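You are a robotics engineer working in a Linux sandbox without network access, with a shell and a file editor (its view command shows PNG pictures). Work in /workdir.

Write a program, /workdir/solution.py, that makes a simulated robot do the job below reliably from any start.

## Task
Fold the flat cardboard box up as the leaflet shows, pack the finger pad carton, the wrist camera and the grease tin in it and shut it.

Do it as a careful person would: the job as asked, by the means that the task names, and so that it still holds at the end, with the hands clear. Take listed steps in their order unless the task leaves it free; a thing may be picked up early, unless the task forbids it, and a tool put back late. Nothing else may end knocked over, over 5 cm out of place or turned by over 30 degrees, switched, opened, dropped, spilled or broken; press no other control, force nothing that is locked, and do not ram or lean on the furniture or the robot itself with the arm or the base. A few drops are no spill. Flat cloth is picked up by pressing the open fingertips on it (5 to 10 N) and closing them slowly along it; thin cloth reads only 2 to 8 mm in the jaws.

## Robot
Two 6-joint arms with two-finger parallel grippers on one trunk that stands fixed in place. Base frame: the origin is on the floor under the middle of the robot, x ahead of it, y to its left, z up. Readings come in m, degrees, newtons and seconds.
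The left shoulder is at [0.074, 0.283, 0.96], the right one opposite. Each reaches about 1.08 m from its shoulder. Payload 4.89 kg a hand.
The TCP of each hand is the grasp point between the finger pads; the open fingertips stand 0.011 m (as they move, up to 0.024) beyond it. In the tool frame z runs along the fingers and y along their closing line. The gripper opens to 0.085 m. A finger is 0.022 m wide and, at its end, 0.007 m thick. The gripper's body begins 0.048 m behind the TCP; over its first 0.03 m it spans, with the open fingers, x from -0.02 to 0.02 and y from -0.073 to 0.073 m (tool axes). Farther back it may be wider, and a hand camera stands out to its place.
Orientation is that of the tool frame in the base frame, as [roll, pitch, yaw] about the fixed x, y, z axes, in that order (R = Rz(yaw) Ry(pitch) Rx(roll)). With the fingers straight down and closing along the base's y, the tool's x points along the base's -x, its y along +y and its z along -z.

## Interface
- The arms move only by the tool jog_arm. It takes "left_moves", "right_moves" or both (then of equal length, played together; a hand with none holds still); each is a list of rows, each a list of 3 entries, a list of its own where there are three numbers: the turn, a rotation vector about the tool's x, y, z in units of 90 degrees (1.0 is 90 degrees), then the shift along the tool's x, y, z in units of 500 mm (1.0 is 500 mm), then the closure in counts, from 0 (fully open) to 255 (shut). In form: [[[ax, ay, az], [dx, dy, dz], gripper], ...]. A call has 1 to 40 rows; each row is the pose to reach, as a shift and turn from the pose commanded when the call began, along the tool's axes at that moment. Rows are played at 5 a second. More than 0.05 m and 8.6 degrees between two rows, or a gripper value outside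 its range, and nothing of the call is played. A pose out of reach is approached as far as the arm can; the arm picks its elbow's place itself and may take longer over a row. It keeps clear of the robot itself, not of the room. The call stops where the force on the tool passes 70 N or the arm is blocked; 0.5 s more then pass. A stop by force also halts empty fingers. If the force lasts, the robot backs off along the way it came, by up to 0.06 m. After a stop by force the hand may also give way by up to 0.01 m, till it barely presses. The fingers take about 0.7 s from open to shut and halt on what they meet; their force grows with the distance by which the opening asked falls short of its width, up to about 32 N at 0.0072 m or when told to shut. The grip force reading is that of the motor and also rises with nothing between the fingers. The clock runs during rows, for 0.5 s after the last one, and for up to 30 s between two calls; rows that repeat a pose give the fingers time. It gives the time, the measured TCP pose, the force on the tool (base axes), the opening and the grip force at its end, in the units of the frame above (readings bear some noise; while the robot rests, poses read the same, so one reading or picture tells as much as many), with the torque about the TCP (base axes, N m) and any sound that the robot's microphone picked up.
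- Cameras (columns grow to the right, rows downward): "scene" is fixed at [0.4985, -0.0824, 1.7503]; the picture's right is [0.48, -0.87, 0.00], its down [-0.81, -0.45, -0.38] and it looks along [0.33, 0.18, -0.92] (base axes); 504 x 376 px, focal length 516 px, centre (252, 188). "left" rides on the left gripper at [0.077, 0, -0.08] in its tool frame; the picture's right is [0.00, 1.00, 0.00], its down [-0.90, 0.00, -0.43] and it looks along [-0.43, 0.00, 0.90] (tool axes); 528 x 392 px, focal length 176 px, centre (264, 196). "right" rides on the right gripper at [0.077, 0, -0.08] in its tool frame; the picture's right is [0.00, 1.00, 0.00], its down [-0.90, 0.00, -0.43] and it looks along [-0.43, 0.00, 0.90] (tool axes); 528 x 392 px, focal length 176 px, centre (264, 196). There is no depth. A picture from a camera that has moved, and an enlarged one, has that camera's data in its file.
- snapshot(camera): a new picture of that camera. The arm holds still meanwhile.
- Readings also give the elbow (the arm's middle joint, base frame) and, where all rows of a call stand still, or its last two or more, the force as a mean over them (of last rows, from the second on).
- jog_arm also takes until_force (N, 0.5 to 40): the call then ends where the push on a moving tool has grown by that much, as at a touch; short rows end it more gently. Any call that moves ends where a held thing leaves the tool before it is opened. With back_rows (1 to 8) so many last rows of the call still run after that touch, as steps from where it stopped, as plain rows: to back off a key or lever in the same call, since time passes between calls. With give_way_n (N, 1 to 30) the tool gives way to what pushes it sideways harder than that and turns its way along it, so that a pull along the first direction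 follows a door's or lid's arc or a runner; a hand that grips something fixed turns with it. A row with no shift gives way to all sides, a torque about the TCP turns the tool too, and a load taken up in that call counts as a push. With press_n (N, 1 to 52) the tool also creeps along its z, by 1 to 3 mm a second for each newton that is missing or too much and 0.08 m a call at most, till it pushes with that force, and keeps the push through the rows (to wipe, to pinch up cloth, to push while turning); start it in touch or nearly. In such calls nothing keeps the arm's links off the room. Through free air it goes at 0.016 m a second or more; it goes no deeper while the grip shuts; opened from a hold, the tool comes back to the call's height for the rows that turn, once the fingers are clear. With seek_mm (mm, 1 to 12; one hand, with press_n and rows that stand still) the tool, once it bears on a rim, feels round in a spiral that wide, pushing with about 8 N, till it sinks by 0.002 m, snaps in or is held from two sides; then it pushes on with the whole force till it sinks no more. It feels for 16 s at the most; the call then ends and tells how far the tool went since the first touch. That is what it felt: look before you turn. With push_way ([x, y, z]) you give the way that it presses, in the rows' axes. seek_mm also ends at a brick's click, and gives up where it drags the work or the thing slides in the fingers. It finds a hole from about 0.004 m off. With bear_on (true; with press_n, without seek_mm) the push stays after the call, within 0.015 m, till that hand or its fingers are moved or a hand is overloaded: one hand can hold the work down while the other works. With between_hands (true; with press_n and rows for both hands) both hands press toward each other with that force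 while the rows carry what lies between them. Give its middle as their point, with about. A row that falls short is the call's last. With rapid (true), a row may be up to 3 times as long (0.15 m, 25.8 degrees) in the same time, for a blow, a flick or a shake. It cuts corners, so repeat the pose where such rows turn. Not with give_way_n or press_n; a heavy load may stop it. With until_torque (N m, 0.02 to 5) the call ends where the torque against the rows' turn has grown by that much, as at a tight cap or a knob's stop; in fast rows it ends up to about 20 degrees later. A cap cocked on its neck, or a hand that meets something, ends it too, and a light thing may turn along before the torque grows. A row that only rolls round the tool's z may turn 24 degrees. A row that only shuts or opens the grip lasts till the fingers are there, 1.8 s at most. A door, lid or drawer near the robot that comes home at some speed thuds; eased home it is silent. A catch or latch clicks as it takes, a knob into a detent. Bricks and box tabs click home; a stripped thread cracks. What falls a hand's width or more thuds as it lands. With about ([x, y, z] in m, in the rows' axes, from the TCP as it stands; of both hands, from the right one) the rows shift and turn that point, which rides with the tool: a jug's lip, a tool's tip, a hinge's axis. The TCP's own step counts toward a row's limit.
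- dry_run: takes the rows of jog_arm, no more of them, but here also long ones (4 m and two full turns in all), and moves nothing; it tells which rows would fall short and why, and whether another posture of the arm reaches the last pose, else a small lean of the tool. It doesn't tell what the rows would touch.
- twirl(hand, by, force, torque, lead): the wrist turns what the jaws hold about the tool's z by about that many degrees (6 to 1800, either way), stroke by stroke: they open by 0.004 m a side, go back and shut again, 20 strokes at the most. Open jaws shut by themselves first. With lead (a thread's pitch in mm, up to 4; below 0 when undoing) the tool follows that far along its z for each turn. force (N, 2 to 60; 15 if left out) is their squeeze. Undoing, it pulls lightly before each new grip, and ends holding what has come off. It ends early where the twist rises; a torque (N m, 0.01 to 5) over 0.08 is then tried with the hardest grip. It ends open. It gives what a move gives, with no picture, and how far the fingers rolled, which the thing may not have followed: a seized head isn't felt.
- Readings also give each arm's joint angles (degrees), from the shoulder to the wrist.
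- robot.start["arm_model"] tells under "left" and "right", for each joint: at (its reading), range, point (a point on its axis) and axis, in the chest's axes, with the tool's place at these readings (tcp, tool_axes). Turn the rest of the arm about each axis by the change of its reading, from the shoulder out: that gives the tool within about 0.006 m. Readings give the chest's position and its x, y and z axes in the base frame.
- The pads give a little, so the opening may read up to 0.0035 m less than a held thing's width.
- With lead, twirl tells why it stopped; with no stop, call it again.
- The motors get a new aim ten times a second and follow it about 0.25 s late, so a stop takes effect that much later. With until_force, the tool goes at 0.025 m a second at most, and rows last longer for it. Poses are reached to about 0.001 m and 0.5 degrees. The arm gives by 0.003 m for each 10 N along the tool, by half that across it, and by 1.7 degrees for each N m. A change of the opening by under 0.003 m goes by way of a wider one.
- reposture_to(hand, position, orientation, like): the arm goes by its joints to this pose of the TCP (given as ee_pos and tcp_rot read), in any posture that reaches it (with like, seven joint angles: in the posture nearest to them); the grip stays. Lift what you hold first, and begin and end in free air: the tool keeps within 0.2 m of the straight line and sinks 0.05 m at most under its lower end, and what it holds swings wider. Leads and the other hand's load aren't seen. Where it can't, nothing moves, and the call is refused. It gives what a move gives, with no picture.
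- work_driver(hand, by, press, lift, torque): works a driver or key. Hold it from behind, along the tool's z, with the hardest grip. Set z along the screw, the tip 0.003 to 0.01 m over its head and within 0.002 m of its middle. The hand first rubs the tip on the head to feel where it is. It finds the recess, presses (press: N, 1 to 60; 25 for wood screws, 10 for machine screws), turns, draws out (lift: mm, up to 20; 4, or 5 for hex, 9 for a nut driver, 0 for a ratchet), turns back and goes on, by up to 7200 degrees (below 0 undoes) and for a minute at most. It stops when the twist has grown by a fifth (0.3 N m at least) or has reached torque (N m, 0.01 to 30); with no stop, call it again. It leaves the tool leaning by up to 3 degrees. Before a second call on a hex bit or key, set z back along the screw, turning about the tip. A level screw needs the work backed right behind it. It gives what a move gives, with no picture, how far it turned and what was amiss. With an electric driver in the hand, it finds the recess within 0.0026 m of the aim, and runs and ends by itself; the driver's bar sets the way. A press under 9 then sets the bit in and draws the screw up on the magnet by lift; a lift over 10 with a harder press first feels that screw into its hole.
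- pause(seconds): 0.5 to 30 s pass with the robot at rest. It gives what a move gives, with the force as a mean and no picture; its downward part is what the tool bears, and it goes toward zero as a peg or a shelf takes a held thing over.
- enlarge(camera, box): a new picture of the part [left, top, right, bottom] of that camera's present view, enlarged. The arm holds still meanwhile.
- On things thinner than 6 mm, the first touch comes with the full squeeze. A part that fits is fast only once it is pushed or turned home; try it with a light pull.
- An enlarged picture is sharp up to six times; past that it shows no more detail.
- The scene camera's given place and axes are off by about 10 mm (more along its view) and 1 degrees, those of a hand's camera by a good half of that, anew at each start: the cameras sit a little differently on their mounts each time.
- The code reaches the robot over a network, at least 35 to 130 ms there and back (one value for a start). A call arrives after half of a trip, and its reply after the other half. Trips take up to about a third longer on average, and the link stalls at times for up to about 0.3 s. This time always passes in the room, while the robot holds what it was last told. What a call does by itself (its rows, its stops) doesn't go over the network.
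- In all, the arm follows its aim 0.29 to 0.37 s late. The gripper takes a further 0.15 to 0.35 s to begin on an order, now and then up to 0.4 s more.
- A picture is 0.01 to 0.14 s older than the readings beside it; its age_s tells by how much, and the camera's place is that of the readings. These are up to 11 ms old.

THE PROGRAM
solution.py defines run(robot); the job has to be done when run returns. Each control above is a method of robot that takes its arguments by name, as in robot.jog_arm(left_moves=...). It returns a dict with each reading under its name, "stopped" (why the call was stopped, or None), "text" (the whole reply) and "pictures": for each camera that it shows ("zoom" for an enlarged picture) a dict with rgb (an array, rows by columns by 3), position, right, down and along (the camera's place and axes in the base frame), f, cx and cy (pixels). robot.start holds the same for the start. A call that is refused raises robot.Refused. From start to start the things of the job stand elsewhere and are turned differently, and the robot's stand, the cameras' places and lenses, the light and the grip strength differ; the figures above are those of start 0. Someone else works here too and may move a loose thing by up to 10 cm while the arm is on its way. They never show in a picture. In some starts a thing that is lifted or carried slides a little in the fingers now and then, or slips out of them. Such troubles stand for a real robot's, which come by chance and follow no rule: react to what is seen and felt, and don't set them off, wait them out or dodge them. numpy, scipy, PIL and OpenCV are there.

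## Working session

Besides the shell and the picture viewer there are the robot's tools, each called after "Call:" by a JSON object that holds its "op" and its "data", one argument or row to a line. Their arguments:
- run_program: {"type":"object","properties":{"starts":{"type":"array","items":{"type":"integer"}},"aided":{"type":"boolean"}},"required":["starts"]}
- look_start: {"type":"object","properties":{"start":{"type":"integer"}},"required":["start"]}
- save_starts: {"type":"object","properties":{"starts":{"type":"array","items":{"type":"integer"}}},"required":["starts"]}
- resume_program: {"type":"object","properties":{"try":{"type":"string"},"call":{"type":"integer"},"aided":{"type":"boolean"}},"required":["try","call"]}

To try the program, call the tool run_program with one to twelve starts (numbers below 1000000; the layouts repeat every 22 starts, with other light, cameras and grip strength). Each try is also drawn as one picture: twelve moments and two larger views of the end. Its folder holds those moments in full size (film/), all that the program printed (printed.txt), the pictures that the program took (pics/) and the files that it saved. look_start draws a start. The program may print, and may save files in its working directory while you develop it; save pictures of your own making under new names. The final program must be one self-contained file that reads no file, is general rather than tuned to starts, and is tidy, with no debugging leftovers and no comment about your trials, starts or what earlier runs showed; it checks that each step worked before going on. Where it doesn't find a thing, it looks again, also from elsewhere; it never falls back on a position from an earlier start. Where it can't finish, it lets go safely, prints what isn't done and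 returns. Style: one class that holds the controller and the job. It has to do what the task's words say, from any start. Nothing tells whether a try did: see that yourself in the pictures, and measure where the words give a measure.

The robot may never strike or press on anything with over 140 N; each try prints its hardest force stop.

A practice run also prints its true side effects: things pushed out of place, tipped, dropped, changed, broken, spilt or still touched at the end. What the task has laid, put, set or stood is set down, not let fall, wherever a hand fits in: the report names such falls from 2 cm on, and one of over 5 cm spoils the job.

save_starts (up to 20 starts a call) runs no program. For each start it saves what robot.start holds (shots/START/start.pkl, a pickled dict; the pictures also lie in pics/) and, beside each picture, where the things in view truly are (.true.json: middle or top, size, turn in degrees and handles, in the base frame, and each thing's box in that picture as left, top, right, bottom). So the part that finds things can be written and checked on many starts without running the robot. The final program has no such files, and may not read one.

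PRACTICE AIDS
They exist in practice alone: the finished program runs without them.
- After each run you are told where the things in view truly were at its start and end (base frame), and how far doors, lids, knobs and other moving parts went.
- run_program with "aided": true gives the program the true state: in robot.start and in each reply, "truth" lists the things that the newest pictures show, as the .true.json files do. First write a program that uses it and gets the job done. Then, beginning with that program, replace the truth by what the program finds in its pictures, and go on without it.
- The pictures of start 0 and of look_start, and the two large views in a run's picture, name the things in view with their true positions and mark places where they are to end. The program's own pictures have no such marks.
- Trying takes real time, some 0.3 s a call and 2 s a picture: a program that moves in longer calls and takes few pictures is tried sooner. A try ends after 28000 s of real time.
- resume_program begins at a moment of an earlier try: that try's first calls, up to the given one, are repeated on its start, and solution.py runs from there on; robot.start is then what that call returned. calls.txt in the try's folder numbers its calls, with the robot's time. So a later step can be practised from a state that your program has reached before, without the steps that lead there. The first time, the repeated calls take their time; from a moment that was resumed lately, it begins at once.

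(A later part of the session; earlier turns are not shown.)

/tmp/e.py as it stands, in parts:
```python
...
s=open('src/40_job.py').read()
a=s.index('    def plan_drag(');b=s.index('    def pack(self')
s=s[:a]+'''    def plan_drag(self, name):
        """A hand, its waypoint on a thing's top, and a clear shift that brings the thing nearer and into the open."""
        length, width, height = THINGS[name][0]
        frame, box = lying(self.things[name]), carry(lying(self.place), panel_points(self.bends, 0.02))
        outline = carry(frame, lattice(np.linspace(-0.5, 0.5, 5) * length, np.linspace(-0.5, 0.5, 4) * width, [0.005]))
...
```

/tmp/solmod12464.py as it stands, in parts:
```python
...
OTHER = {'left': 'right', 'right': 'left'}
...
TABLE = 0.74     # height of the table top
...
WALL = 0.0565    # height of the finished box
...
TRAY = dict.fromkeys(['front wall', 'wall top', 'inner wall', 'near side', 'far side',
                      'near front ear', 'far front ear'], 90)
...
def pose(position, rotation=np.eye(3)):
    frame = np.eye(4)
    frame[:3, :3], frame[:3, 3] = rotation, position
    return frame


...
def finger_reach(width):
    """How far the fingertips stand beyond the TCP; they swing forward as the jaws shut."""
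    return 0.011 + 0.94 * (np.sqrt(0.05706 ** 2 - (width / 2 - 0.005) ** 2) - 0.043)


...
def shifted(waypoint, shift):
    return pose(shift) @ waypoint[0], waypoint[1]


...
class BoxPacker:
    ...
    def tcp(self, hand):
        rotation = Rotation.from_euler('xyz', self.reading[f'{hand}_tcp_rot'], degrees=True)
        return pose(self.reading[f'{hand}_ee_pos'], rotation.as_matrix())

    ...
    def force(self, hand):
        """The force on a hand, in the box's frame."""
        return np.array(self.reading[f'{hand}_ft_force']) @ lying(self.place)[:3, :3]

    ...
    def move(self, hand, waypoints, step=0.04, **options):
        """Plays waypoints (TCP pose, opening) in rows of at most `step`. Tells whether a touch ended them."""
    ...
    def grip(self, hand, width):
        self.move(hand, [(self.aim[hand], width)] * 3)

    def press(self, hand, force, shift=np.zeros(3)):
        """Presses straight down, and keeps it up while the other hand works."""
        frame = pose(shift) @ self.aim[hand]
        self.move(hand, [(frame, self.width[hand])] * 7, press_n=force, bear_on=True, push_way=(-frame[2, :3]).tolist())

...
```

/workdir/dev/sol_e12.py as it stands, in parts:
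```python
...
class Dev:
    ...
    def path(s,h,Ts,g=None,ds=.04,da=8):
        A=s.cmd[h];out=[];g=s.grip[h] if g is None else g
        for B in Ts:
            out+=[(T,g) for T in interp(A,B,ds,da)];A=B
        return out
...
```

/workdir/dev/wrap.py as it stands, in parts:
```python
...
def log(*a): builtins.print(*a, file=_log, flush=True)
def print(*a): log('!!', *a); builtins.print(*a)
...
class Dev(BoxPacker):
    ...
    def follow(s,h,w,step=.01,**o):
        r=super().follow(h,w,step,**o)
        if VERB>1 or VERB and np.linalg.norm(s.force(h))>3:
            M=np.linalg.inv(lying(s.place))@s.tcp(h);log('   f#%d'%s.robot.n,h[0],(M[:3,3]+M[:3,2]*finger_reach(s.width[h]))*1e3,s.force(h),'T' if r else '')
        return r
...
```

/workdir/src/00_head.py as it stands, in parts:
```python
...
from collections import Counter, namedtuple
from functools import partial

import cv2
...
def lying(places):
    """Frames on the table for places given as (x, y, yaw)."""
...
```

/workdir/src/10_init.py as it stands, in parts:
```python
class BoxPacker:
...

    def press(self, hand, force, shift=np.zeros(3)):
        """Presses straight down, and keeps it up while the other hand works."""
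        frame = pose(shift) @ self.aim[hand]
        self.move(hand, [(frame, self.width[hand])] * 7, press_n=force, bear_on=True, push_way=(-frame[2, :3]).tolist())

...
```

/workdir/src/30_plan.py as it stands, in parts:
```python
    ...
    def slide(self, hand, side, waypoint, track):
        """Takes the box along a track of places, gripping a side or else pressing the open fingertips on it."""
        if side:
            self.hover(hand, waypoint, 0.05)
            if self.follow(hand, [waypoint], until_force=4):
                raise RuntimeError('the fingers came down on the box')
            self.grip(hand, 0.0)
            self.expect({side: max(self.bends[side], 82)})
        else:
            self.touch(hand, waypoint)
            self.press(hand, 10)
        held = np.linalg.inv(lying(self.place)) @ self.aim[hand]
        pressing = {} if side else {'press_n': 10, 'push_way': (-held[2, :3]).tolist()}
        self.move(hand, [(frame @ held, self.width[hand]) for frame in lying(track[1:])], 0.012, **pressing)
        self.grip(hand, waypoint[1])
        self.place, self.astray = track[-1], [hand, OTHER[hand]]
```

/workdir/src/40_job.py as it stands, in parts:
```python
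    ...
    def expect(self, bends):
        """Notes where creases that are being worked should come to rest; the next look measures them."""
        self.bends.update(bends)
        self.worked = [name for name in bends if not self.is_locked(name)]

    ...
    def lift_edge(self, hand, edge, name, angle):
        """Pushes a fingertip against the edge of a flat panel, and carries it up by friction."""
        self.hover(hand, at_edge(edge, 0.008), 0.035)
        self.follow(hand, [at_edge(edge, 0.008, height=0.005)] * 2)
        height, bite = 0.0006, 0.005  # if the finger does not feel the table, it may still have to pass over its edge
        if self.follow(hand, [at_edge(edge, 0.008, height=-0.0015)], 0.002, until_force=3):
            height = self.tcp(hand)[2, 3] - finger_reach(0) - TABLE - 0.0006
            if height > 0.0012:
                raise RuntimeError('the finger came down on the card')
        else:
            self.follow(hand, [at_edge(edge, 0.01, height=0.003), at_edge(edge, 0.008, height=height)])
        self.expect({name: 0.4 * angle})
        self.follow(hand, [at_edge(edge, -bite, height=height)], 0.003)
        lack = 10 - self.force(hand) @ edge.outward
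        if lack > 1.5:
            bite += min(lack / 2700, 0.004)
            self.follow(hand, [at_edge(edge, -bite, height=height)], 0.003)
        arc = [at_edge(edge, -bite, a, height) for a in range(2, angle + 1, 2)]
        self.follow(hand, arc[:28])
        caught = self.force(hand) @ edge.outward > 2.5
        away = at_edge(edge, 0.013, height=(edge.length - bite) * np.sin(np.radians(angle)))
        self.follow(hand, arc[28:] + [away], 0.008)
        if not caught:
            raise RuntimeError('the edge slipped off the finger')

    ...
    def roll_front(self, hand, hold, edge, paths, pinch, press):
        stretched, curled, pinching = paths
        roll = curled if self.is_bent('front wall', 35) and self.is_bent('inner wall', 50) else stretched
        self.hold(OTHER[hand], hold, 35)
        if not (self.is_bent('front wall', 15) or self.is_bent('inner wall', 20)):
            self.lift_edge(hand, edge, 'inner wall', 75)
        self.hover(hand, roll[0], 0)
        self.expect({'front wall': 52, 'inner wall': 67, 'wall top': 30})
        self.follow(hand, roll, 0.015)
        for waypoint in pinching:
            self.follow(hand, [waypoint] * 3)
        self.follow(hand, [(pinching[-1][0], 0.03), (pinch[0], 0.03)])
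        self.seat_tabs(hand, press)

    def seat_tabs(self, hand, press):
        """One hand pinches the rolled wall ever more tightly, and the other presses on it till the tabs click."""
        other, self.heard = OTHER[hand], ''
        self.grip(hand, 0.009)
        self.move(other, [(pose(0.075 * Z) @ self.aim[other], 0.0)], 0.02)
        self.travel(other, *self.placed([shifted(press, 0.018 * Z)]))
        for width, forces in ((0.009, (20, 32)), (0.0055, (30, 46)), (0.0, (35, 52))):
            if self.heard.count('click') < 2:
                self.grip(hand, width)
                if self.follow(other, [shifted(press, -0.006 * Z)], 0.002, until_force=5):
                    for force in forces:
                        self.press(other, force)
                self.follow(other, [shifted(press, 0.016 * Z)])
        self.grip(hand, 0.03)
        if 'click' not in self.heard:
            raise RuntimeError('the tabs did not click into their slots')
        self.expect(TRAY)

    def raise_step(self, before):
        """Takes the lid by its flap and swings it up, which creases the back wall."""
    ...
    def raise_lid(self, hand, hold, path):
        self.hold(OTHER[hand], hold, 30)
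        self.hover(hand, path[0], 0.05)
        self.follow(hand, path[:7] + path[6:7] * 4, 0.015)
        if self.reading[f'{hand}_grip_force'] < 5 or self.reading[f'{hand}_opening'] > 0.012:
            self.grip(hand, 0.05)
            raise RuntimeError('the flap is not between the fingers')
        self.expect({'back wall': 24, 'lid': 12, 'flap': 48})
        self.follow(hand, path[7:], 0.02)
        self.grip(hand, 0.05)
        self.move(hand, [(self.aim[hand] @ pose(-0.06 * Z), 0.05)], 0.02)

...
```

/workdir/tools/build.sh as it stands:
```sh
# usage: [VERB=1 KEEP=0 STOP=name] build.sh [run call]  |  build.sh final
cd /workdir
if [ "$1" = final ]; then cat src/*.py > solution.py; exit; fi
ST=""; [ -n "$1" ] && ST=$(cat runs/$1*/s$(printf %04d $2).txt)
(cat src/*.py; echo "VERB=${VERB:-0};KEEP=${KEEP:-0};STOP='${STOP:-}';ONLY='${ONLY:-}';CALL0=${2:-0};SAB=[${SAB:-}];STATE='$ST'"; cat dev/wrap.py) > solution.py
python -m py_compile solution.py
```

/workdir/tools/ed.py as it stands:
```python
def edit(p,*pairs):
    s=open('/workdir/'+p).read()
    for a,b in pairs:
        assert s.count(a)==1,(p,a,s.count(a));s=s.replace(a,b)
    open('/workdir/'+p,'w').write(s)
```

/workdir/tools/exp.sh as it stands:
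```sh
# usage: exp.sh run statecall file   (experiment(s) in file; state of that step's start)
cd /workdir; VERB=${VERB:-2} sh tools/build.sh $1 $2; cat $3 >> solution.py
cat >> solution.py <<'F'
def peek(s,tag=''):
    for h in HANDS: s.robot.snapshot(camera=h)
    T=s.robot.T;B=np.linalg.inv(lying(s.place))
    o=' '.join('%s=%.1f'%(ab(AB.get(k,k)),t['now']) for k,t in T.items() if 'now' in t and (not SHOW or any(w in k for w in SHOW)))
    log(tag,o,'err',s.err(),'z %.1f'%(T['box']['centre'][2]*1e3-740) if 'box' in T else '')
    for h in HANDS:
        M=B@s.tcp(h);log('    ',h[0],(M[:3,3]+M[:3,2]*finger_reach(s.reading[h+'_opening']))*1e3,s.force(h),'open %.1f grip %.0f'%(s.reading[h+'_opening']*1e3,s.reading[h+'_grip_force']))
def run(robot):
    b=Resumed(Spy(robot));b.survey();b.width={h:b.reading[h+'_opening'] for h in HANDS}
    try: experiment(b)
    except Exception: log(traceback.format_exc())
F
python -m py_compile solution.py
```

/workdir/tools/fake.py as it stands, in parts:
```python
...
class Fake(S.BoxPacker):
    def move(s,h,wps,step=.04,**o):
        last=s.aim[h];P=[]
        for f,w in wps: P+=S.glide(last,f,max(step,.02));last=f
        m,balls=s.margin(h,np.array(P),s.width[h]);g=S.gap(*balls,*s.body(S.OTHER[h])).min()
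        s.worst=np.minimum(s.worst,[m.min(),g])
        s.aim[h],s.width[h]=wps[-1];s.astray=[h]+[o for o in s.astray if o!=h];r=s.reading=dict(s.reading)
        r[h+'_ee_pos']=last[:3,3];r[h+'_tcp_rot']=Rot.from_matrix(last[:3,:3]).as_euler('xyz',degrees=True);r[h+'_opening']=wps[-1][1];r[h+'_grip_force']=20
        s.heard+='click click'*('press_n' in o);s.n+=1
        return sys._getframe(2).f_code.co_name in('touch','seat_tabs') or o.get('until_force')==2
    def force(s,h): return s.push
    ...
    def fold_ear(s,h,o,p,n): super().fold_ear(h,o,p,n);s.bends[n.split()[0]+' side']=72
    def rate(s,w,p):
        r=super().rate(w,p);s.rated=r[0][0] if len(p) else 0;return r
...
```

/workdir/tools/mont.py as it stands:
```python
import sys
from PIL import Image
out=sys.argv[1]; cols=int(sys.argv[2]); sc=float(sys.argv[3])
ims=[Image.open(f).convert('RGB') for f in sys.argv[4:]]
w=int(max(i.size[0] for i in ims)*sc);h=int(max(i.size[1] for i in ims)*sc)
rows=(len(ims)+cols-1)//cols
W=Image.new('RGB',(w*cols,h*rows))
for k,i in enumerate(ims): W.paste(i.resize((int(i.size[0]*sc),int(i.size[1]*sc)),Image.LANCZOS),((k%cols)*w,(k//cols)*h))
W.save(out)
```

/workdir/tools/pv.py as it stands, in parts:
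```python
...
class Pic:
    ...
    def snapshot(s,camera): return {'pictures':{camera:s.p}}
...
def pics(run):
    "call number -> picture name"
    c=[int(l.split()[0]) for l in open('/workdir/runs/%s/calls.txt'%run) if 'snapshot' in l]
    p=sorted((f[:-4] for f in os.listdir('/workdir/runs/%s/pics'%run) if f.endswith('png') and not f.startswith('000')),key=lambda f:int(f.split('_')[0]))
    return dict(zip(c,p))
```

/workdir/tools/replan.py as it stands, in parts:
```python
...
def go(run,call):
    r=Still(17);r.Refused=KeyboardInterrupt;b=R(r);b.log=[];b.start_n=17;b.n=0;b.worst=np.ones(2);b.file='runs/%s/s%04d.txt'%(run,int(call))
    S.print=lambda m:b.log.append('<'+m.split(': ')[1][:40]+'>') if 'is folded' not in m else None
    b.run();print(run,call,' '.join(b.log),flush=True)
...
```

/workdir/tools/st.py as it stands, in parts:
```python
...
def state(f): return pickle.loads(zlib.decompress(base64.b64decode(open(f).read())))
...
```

View /tmp/a.png

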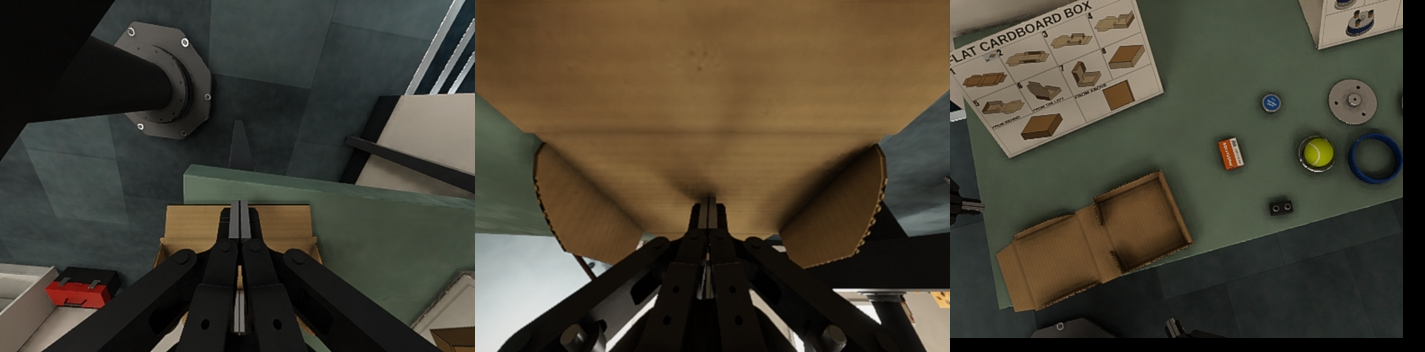

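```bash
cd /workdir && cat > dev/x.py <<'E'
SHOW=['wall top','inner']
def experiment(s):
    s.bends.update(TRAY);L,R='left','right'
    def pk(t):
        s.robot.snapshot(camera='scene');s.robot.snapshot(camera=L);s.robot.snapshot(camera=R);T=s.robot.T
        log(t,[round(T[k]['now'],1) for k in('wall top','inner wall','front wall') if k in T],s.force(L),s.force(R),'open %.1f %.0f'%(s.reading['right_opening']*1e3,s.reading['right_grip_force']))
    def up():
        s.move(L,[(pose(.03*Z)@s.tcp(L),0.)],.006);s.move(L,[(s.aim[L],0.)])
    def down(f):
        s.move(L,[(pose(Z*(TABLE+WALL+finger_reach(0)-.006-s.aim[L][2,3]))@s.aim[L],0.)],.002,until_force=5)
        for k in f: s.press(L,k)
    s.width[L]=0.
    pk('clicked');s.press(L,46);pk('46');s.grip(R,.03);pk('opened');up();pk('A')
    down((30,50));pk('50');up();pk('B')
    s.grip(R,.0055);pk('pinch');down((30,46));pk('46');up();pk('up');s.grip(R,.03);pk('C')
    s.grip(R,.0055);down((30,46));s.grip(R,.03);up();pk('D')
    s.grip(R,0.);pk('hard');down((35,52));pk('52');s.grip(R,.03);pk('opened');up();pk('E')
    s.robot.pause(seconds=20);pk('later')
E
VERB=0 sh tools/exp.sh 040_start117 237 dev/x.py
```

```text
(no output)
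```

Call:
{"op": "resume_program", "data": {
  "try": "040_start117",
  "call": 279,
  "aided": true
}}

```text
start 117: the program ran to its end; ended at 719 s after 79 calls; force stops 0; side effects: none; picture: runs/041_start117/film.png
truly, at the start (base frame, m): flat cardboard box middle [0.655, 0.152, 0.741], turned 78.0 degrees; finger pad carton middle [0.821, -0.099, 0.75], turned 156.0 degrees; flat cardboard box inside top [0.654, 0.153, 0.743], turned 78.0 degrees; wrist camera middle [0.73, -0.073, 0.749], turned -110.0 degrees; grease tin middle [0.928, 0.052, 0.749], turned 151.0 degrees; flat cardboard box left front ear middle [0.74, 0.013, 0.741], turned to -0.0 degrees (shut 90.0, open 0.0); flat cardboard box right back ear middle [0.571, 0.292, 0.741], turned to 0.0 degrees (shut 90.0, open 0.0); flat cardboard box left side middle [0.63, 0.037, 0.741], turned to 0.0 degrees (shut 90.0, open 0.0); flat cardboard box right lid wing middle [0.459, 0.306, 0.741], turned to 0.0 degrees (shut 90.0, open 0.0); tennis ball middle [0.957, -0.135, 0.777], turned -42.0 degrees; flat cardboard box back wall middle [0.545, 0.177, 0.741], turned to -0.0 degrees (shut 90.0, open 0.0); flat cardboard box right side middle [0.681, 0.268, 0.741], turned to -0.0 degrees (shut 90.0, open 0.0); flat cardboard box lid middle [0.439, 0.2, 0.741], turned to -0.0 degrees (shut 90.0, open 0.0); odds dish middle [0.957, -0.135, 0.753], turned -42.0 degrees; flat cardboard box left back ear middle [0.52, 0.061, 0.741], turned to 0.0 degrees (shut 90.0, open 0.0); flat cardboard box lid flap middle [0.338, 0.222, 0.741], turned to 0.0 degrees (shut 90.0, open 0.0)
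truly, at the end (base frame, m): flat cardboard box middle [0.616, 0.135, 0.742], turned 61.0 degrees; finger pad carton middle [0.821, -0.099, 0.75], turned 156.0 degrees; flat cardboard box inside top [0.615, 0.136, 0.743], turned 61.0 degrees; wrist camera middle [0.73, -0.073, 0.749], turned -110.0 degrees; grease tin middle [0.928, 0.052, 0.749], turned 151.0 degrees; flat cardboard box left front ear middle [0.659, 0.04, 0.768], turned to 89.6 degrees (shut 90.0, open 0.0); flat cardboard box front wall middle [0.692, 0.093, 0.768], turned to 89.5 degrees (shut 90.0, open 0.0); flat cardboard box inner wall middle [0.686, 0.096, 0.768], turned to 86.5 degrees (shut 90.0, open 0.0); flat cardboard box wall top middle [0.689, 0.094, 0.794], turned to 92.7 degrees (shut 90.0, open 0.0); flat cardboard box left side middle [0.572, 0.055, 0.768], turned to 89.8 degrees (shut 90.0, open 0.0); flat cardboard box right side middle [0.661, 0.215, 0.768], turned to 89.8 degrees (shut 90.0, open 0.0); flat cardboard box left back ear middle [0.51, 0.123, 0.768], turned to 82.7 degrees (shut 90.0, open 0.0); flat cardboard box right back ear middle [0.571, 0.232, 0.768], turned to 83.3 degrees (shut 90.0, open 0.0); flat cardboard box back wall middle [0.517, 0.19, 0.742], turned to -0.1 degrees (shut 90.0, open 0.0); box leaflet middle [0.898, 0.38, 0.873], turned -44.0 degrees; flat cardboard box lid middle [0.423, 0.242, 0.741], turned to 0.1 degrees (shut 90.0, open 0.0)
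truly, parts that move: flat cardboard box left front ear turns from 90 (shut) to 0 (open) degrees: -0 at the start, -48.2 to 132.5 on the way, 89.6 at the end; flat cardboard box right back ear turns from 90 (shut) to 0 (open) degrees: 0 at the start, -44.4 to 134.1 on the way, 83.3 at the end; flat cardboard box left side turns from 90 (shut) to 0 (open) degrees: 0 at the start, 0 to 153.3 on the way, 89.8 at the end; flat cardboard box right lid wing turns from 90 (shut) to 0 (open) degrees: 0 at the start, 0 to 0.1 on the way, 0.1 at the end; flat cardboard box back wall turns from 90 (shut) to 0 (open) degrees: -0 at the start, -2.9 to 0.5 on the way, -0.1 at the end; flat cardboard box right side turns from 90 (shut) to 0 (open) degrees: -0 at the start, -0 to 152.2 on the way, 89.8 at the end; flat cardboard box lid turns from 90 (shut) to 0 (open) degrees: -0 at the start, -1.3 to 0.2 on the way, 0.1 at the end; flat cardboard box left back ear turns from 90 (shut) to 0 (open) degrees: 0 at the start, -48.1 to 134.6 on the way, 82.7 at the end
```

```bash
cd /workdir && cat runs/041_start117/log.txt | cut -c1-170
```

```text
clicked [80.5, 99.8, 89.6] [-2.5  5.6 30.5] [ 0.7 -2.6 -0.3] open 10.1 3
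46 [91.2, 89.3, 89.7] [-3.4  8.3 44.9] [ 2.  -3.7  0.2] open 11.1 4
opened [95.0, 85.4, 89.5] [-4.9  2.7 45.9] [ 0.  -0.1 -0.7] open 30.3 0
A [93.6, 85.7, 89.5] [-0.2  0.4 -0.2] [-0.5  0.4 -0.6] open 30.3 0
50 [95.1, 85.3, 89.5] [-5.3  2.9 51.8] [-0.3  0.1 -0.7] open 30.3 0
B [95.0, 85.4, 89.5] [-0.5  0.1 -0.4] [-0.2  0.4  0.6] open 30.3 0
pinch [94.8, 85.7, 89.6] [ 0.4  1.1 -0.2] [ 0.5 -0.5 -0.8] open 9.7 22
46 [95.0, 85.5, 89.6] [-4.1  9.1 47.6] [ 2.1 -2.9  0.7] open 9.7 22
up [94.6, 85.9, 89.6] [-0.2  0.8  0.9] [-0.3 -0.1  0. ] open 9.7 22
C [93.3, 86.0, 89.5] [-0.3  0.3 -0.1] [0.1 0.  0.3] open 30.3 0
D [93.6, 85.6, 89.5] [0.4 0.2 0. ] [-0.1  0.  -0.5] open 29.5 0
hard [93.4, 87.1, 89.5] [-0.  -1.   0.2] [-0.5 -0.6  0.3] open 9.6 32
52 [94.0, 86.6, 89.7] [-4.9  8.9 51. ] [ 3.6 -2.4  0. ] open 9.6 32
opened [94.0, 86.5, 89.5] [-5.8 -1.2 49.7] [ 0.2  1.1 -0.2] open 30.7 0
E [92.7, 86.5, 89.5] [-0.1  0.   0.5] [-0.2 -0.  -0.6] open 30.7 0
later [92.7, 86.5, 89.5] [-0.1  0.   0.5] [-0.2 -0.  -0.6] open 30.7 0
```

```bash
cd /workdir && python - <<'E'
import sys;sys.path.insert(0,'tools')
from ed import edit
edit('src/40_job.py',
('''        """One hand pinches the rolled wall ever more tightly, and the other presses on it till the tabs click."""
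        other, self.heard = OTHER[hand], ''
''','''        """One hand pinches the rolled wall ever more tightly, and the other presses on it till the tabs click in.

        They are home only after a harder press, with the pinch let go."""
        other, self.heard = OTHER[hand], ''
'''),
('''                if self.follow(other, [shifted(press, -0.006 * Z)], 0.002, until_force=5):
                    for force in forces:
                        self.press(other, force)
                self.follow(other, [shifted(press, 0.016 * Z)])
''','''                self.press_wall(other, press, forces)
'''),
('''        self.expect(TRAY)
''','''        self.press_wall(other, press, (35, 52))
        self.expect(TRAY)

    def press_wall(self, hand, waypoint, forces):
        if self.follow(hand, [shifted(waypoint, -0.006 * Z)], 0.002, until_force=5):
            for force in forces:
                self.press(hand, force)
        self.follow(hand, [shifted(waypoint, 0.028 * Z)])
'''),
("height=-0.0015)], 0.002, until_force=3)","height=-0.0015)], 0.001, until_force=3)"))
edit('tools/fake.py',("'seat_tabs')","'press_wall')"))
edit('dev/wrap.py',("    def rate(s,w,p):","""    def press(s,h,f,*a):
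        super().press(h,f,*a)
        if f>45: log('  pressed %d z %.1f'%(f,(s.tcp(h)[2,3]+s.tcp(h)[2,2]*finger_reach(0)-TABLE)*1e3),s.force(h))
    def rate(s,w,p):"""))
E
for r in 120 121; do sed -n '/^packing the finger/,/^shutting/p' runs/040_start$r/log.txt | grep -v "way\|close" | cut -c1-130; done; grep -h "close 0\.[0-6]" runs/040_start*/log.txt runs/039_start*/log.txt | sort | head -12; grep -h "  look" runs/040_start*/log.txt | awk '{print $3}' | sort | head -5 | tr '\n' ' '; grep -l "MOVED\|ASTRAY" runs/040_start*/log.txt | wc -l; grep -h "MOVED\|ASTRAY" runs/040_start*/log.txt | cut -c1-150 | head
```

```text
packing the finger pad carton #398 t=869
  carry right lean 0 span 44 [-40.  36.] None
  see f 0.67 [3.8 2.3] [2.1 3.8]
  see f 0.99 [-1.5 -4.5] [-2.1 -0.7]
  packed [-66.9  -2.6 -20.6  68.8]
  look #424 0.97  [-0.2  0.7  0.2]  
packing the wrist camera #424 t=923
  carry right lean 0 span 30 [48. 44.] None
  see w 1.00 [ 0.  -2.2] [0.4 0.8]
!! packing the wrist camera: the wrist camera is not between the fingers
  look #440 0.98  [-0.2  0.6  0.2]  
packing the wrist camera #440 t=957
  carry right lean 15 span 52 [32.  47.8] None
  see w 1.00 [ 0.  -0.7] [0.4 1.8]
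  see w 1.00 [-2.2  6. ] [-1.2  0.1]
  packed [ 7.4 39.  59.5 69.1]
  look #466 0.98  [-0.5  0.9  0.1]  
packing the grease tin #466 t=1006
  carry right lean 23 span 46 [ 55.2 -28. ] None
  see g 1.00 [ 0.  -0.8] [-0.9 -0.2]
  see g 1.00 [-6.7 -5.3] [-1.1 -0.1]
  packed [ 23.6 -51.6  69.6  -5.6]
  look #492 0.98  [-0.4  0.5  0.1]  
shutting the lid #492 t=1059
packing the finger pad carton #414 t=951
  carry left lean 15 span 44 [-40.   40.6] None
  see f 1.00 [0.7 0. ] [-0.6  1.4]
!! packing the finger pad carton: the finger pad carton is not between the fingers
  look #430 0.98  [-0.1 -1.  -0.1]  
packing the finger pad carton #430 t=991
  carry right lean 23 span 44 [-40.   43.3] None
  see f 1.00 [ 3.  -0.8] [0.4 0.2]
  see f 0.90 [ 3.8 -8.3] [ 1.7 -2.6]
  packed [-62.3  -0.8 -18.2  69.3]
  look #456 0.98  [ 0.5 -1.5 -0.1]  
packing the wrist camera #456 t=1047
  carry right lean 0 span 30 [48. 44.] None
  see w 1.00 [ 3.8 -1.5] [ 1.6 -1.3]
  see w 1.00 [3.  3.8] [2.2 0.4]
  packed [26.3 30.9 78.4 61.2]
  look #482 0.98  [-0.2 -1.1 -0.1] fbe=80(82) 
packing the grease tin #482 t=1099
  carry right lean 0 span 46 [ 48. -28.] None
  see g 0.99 [ 0.8 -0.8] [ 0.1 -0.3]
  see g 1.00 [ 3.  -0.8] [ 2.2 -0.1]
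  packed [ 27.3 -53.   73.3  -7. ]
  look #508 0.99  [-0.  -1.4 -0.2]  
shutting the lid #508 t=1154
  close 0.58 [ 0.1 -0.1 -0.1] moved [-0.4 -1.  -0.2]
  close 0.61 [-0.5  0.8 -0.3] moved [ 0.9  0.4 -0.1]
  close 0.63 [ 0.2  0.4 -0.2] moved [ 1.   0.5 -0.2]
  close 0.63 [ 1.1 -1.1  0.1] moved [ 0.9 -0.6  0. ]
  close 0.63 [-1.7  0.4 -0.3] moved [ 0.1 -0.4 -0.2]
  close 0.65 [ 1.2  0.7 -0.2] moved [ 0.6  0.3 -0.2]
  close 0.66 [ 0.6  0.4 -0.1] moved [ 0.8 -0.5 -0.1]
  close 0.66 [ 2.1 -0.1  0.7] moved [0.1 0.8 0.4]
  close 0.66 [-0.3 -0.3 -0. ] moved [ 0.6 -0.2 -0. ]
  close 0.66 [0.2 0.  0. ] moved [0.5 0.7 0.2]
  close 0.66 [2.1 0.3 0.5] moved [0.9 0.9 0.6]
  close 0.67 [ 0.1 -0.1 -0. ] moved [-0.9  0.1  0. ]
0.79 0.91 0.91 0.92 0.92 4
  look #447 0.95 MOVED [-3.9 -4.3 -0. ] [ 0.  -0.4  0.1]  
  look #292 0.99 MOVED [ 5.3  2.9 -2.1] [1.2 0.3 0.1] ns=89(90) nfe=90(90) wt=80(90) fs=89(90) iw=99(90) 
  look #43 0.91 MOVED [ 11.2 -64.9  -0.6] [-0.6  1.2 -0. ]  
  look #288 0.97 MOVED [-0.1 -5.  -1.5] [-0.5  0.2 -0.2] wt=80(90) nfe=90(90) fw=90(90) iw=99(90) ffe=90(90) ns=89(90) 
  look #451 0.96 MOVED [-4.8  1.1  0.4] [-0.5 -0.2  0.1]  
  look #477 0.95 MOVED [-6.9 -0.5 -1.5] [-1.  -0.2  0.2]  
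```

```bash
cd /workdir && python - <<'E'
import sys;sys.path.insert(0,'tools')
from st import *
import glob
for r in sorted(glob.glob('runs/039*')+glob.glob('runs/040*')+glob.glob('runs/035*')):
    prev=None;o=[]
    for f in sorted(glob.glob(r+'/s0*.txt')):
        s=state(f)
        if prev:
            for k,v in s['things'].items():
                p=prev['things'].get(k)
                if v is not None and p is not None and np.linalg.norm((v-p)[:2])>.02: o.append('%s@%s %s'%(k[0],f[-8:-4],((v-p)[:2]*1e3).round()))
            if s.get('ball') is not None and prev.get('ball') is not None and np.linalg.norm(s['ball']-prev['ball'])>.02:o.append('ball@'+f[-8:-4])
        prev=s
    if o: print(r[5:],*o)
E
```

```text
035_start25 g@0459 [-175.  -45.] g@0495 [-175.  -44.]
039_start47 g@0464 [-219.  -40.]
039_start49 f@0425 [ 64. -52.]
039_start62 w@0432 [ 14. -78.] g@0513 [-178.   98.]
039_start68 w@0444 [-217.   22.]
040_start120 w@0440 [54.  2.]
040_start121 f@0430 [ 49. -76.]
040_start125 w@0083 [ 29. -85.]
040_start127 w@0457 [-178.  346.]
```

```bash
cd /workdir && sed -n '/^packing the wrist/,/^packing the grease/p' runs/040_start127/log.txt | grep -v "way\|close" | cut -c1-130; python - <<'E'
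import sys;sys.path.insert(0,'tools')
from pv import *
P=pics('040_start127')
q=[v for k,v in P.items() if 428<k<460];print(q)
os.system('cd runs/040_start127/pics; python /workdir/tools/mont.py /tmp/a.png 3 0.9 '+' '.join(v+'.png' for v in [q[0],q[3],q[5]]))
E
```

```text
packing the wrist camera #431 t=959
  carry right lean 0 span 30 [48. 44.] None
  see w 1.00 [ 3.  -1.5] [3.6 1.4]
  see w 1.00 [3.8 6.8] [2.1 1.8]
  packed False
  look #457 0.98  [ 1.1 -1.5  0. ] fbe=81(82) 
packing the wrist camera #457 t=1009
  carry right lean 23 span 30 [40.1 52. ] None
  see w 0.68 [0. 0.] [2.1 1.8]
  see w 0.77 [6.  5.2] [1.5 2.5]
  packed [21.9 36.9 74.1 67.2]
  look #483 0.98  [ 1.3 -1.6  0.1]  
packing the grease tin #483 t=1055
['468_scene', '469_left', '470_right', '476_right', '484_left', '485_right', '491_right', '494_scene', '495_left', '496_right']
```

View /tmp/a.png

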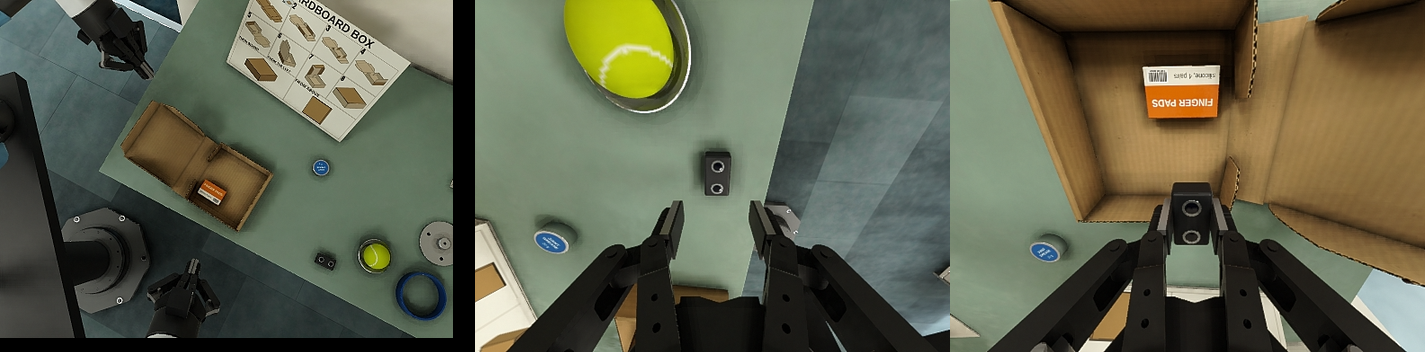

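```bash
cd /workdir && python - <<'E'
import sys;sys.path.insert(0,'tools')
from ed import edit
edit('src/00_head.py',("from functools import partial\n","from contextlib import contextmanager\nfrom functools import partial\n"))
edit('src/10_init.py',('''    def press(self, hand, force''','''    @contextmanager
    def opening_after(self, hand, width):
        """Lets go of the box in the end whatever happens, so that the hand never rises with it."""
        try:
            yield
        finally:
            self.grip(hand, width)

    def press(self, hand, force'''))
edit('src/30_plan.py',
('''        self.move(hand, [(frame @ held, self.width[hand]) for frame in lying(track[1:])], 0.012, **pressing)
        self.grip(hand, waypoint[1])
''','''        with self.opening_after(hand, waypoint[1]):
            self.move(hand, [(frame @ held, self.width[hand]) for frame in lying(track[1:])], 0.012, **pressing)
'''))
edit('src/40_job.py',
('''        for waypoint in pinching:
            self.follow(hand, [waypoint] * 3)
        self.follow(hand, [(pinching[-1][0], 0.03), (pinch[0], 0.03)])
        self.seat_tabs(hand, press)
''','''        with self.opening_after(hand, 0.03):
            for waypoint in pinching:
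                self.follow(hand, [waypoint] * 3)
            self.follow(hand, [(pinching[-1][0], 0.03), (pinch[0], 0.03)])
            self.seat_tabs(hand, press)
        self.press_wall(OTHER[hand], press, (35, 52))  # the tabs go home only under a harder press, unpinched
        self.expect(TRAY)
'''),
('''till the tabs click in.

        They are home only after a harder press, with the pinch let go."""''','''till the tabs click in."""'''),
('''        self.grip(hand, 0.03)
        if 'click' not in self.heard:
            raise RuntimeError('the tabs did not click into their slots')
        self.press_wall(other, press, (35, 52))
        self.expect(TRAY)
''','''        if 'click' not in self.heard:
            raise RuntimeError('the tabs did not click into their slots')
'''),
('''        self.follow(hand, path[:7] + path[6:7] * 4, 0.015)
        if self.reading[f'{hand}_grip_force'] < 5 or self.reading[f'{hand}_opening'] > 0.012:
            self.grip(hand, 0.05)
            raise RuntimeError('the flap is not between the fingers')
        self.expect({'back wall': 24, 'lid': 12, 'flap': 48})
        self.follow(hand, path[7:], 0.02)
        self.grip(hand, 0.05)
''','''        with self.opening_after(hand, 0.05):
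            self.follow(hand, path[:7] + path[6:7] * 4, 0.015)
            if self.reading[f'{hand}_grip_force'] < 5 or self.reading[f'{hand}_opening'] > 0.012:
                raise RuntimeError('the flap is not between the fingers')
            self.expect({'back wall': 24, 'lid': 12, 'flap': 48})
            self.follow(hand, path[7:], 0.02)
'''))
E
awk 'length>120{print FILENAME":"FNR": "$0}' src/*.py; sed -n '/def roll_front/,/def raise_step/p' src/40_job.py; (python tools/fake.py 0 5 > /tmp/o1 2>&1 &) ; python tools/fake.py 13 18 > /tmp/o2 2>&1; sleep 5; sh tools/fs.sh; python tools/replan.py 039_start49:425 039_start44:402
```

```text
    def roll_front(self, hand, hold, edge, paths, pinch, press):
        stretched, curled, pinching = paths
        roll = curled if self.is_bent('front wall', 35) and self.is_bent('inner wall', 50) else stretched
        self.hold(OTHER[hand], hold, 35)
        if not (self.is_bent('front wall', 15) or self.is_bent('inner wall', 20)):
            self.lift_edge(hand, edge, 'inner wall', 75)
        self.hover(hand, roll[0], 0)
        self.expect({'front wall': 52, 'inner wall': 67, 'wall top': 30})
        self.follow(hand, roll, 0.015)
        with self.opening_after(hand, 0.03):
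            for waypoint in pinching:
                self.follow(hand, [waypoint] * 3)
            self.follow(hand, [(pinching[-1][0], 0.03), (pinch[0], 0.03)])
            self.seat_tabs(hand, press)
        self.press_wall(OTHER[hand], press, (35, 52))  # the tabs go home only under a harder press, unpinched
        self.expect(TRAY)

    def seat_tabs(self, hand, press):
        """One hand pinches the rolled wall ever more tightly, and the other presses on it till the tabs click in."""
        other, self.heard = OTHER[hand], ''
        self.grip(hand, 0.009)
        self.move(other, [(pose(0.075 * Z) @ self.aim[other], 0.0)], 0.02)
        self.travel(other, *self.placed([shifted(press, 0.018 * Z)]))
        for width, forces in ((0.009, (20, 32)), (0.0055, (30, 46)), (0.0, (35, 52))):
            if self.heard.count('click') < 2:
                self.grip(hand, width)
                self.press_wall(other, press, forces)
        if 'click' not in self.heard:
            raise RuntimeError('the tabs did not click into their slots')

    def press_wall(self, hand, waypoint, forces):
        if self.follow(hand, [shifted(waypoint, -0.006 * Z)], 0.002, until_force=5):
            for force in forces:
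                self.press(hand, force)
        self.follow(hand, [shifted(waypoint, 0.028 * Z)])

    def raise_step(self, before):
0 fns [slide ln [-8 0 0]] .. .. pfpc (l 23 44 [-40 43]) pwc DRAG (r 29 [-140. 0. 0.]) pwc (r 0 30 [48 44]) pgt (r 0 46 [48 -28]) sl 354 48s
13 [slide lNone [-2 14 0]] fns .. .. pfpc (r 0 44 [-40 36]) pwc (r 0 30 [48 44]) pgt (r 0 46 [48 -28]) sl 344 39s
18 fns [slide rn [-8 -6 -16]] .. .. pfpc (l 0 44 [-40 36]) pwc (r 0 30 [-48 -36]) pgt (l 39 46 [177 -156]) pgt (l 0 46 [48 36]) sl 363 48s
039_start49 425 pfpc:f18 (r 0 44 [-40  36]) pwc:w18 (l 0 30 [48 44]) pgt:g18 (r 8 46 [-40 -38]) sl:l18
039_start44 402 pfpc:f18 (l 23 44 [-40  43]) pwc:w18 DRAG (r 29 [-135.   36.    0.]) pwc:w18 (r 0 30 [40 52]) pgt:g18 (r 0 46 [ 48 -28]) sl:l18
```

```bash
cd /workdir && sh tools/build.sh final && wc solution.py && python -c "import ast;ast.parse(open('solution.py').read())" && ls && cat tools/build.sh
```

```text
 1729 11652 96028 solution.py
__pycache__
dev
pics
runs
shots
solution.py
src
start0
tools
# usage: [VERB=1 KEEP=0 STOP=name] build.sh [run call]  |  build.sh final
cd /workdir
if [ "$1" = final ]; then cat src/*.py > solution.py; exit; fi
ST=""; [ -n "$1" ] && ST=$(cat runs/$1*/s$(printf %04d $2).txt)
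(cat src/*.py; echo "VERB=${VERB:-0};KEEP=${KEEP:-0};STOP='${STOP:-}';ONLY='${ONLY:-}';CALL0=${2:-0};SAB=[${SAB:-}];STATE='$ST'"; cat dev/wrap.py) > solution.py
python -m py_compile solution.py
```

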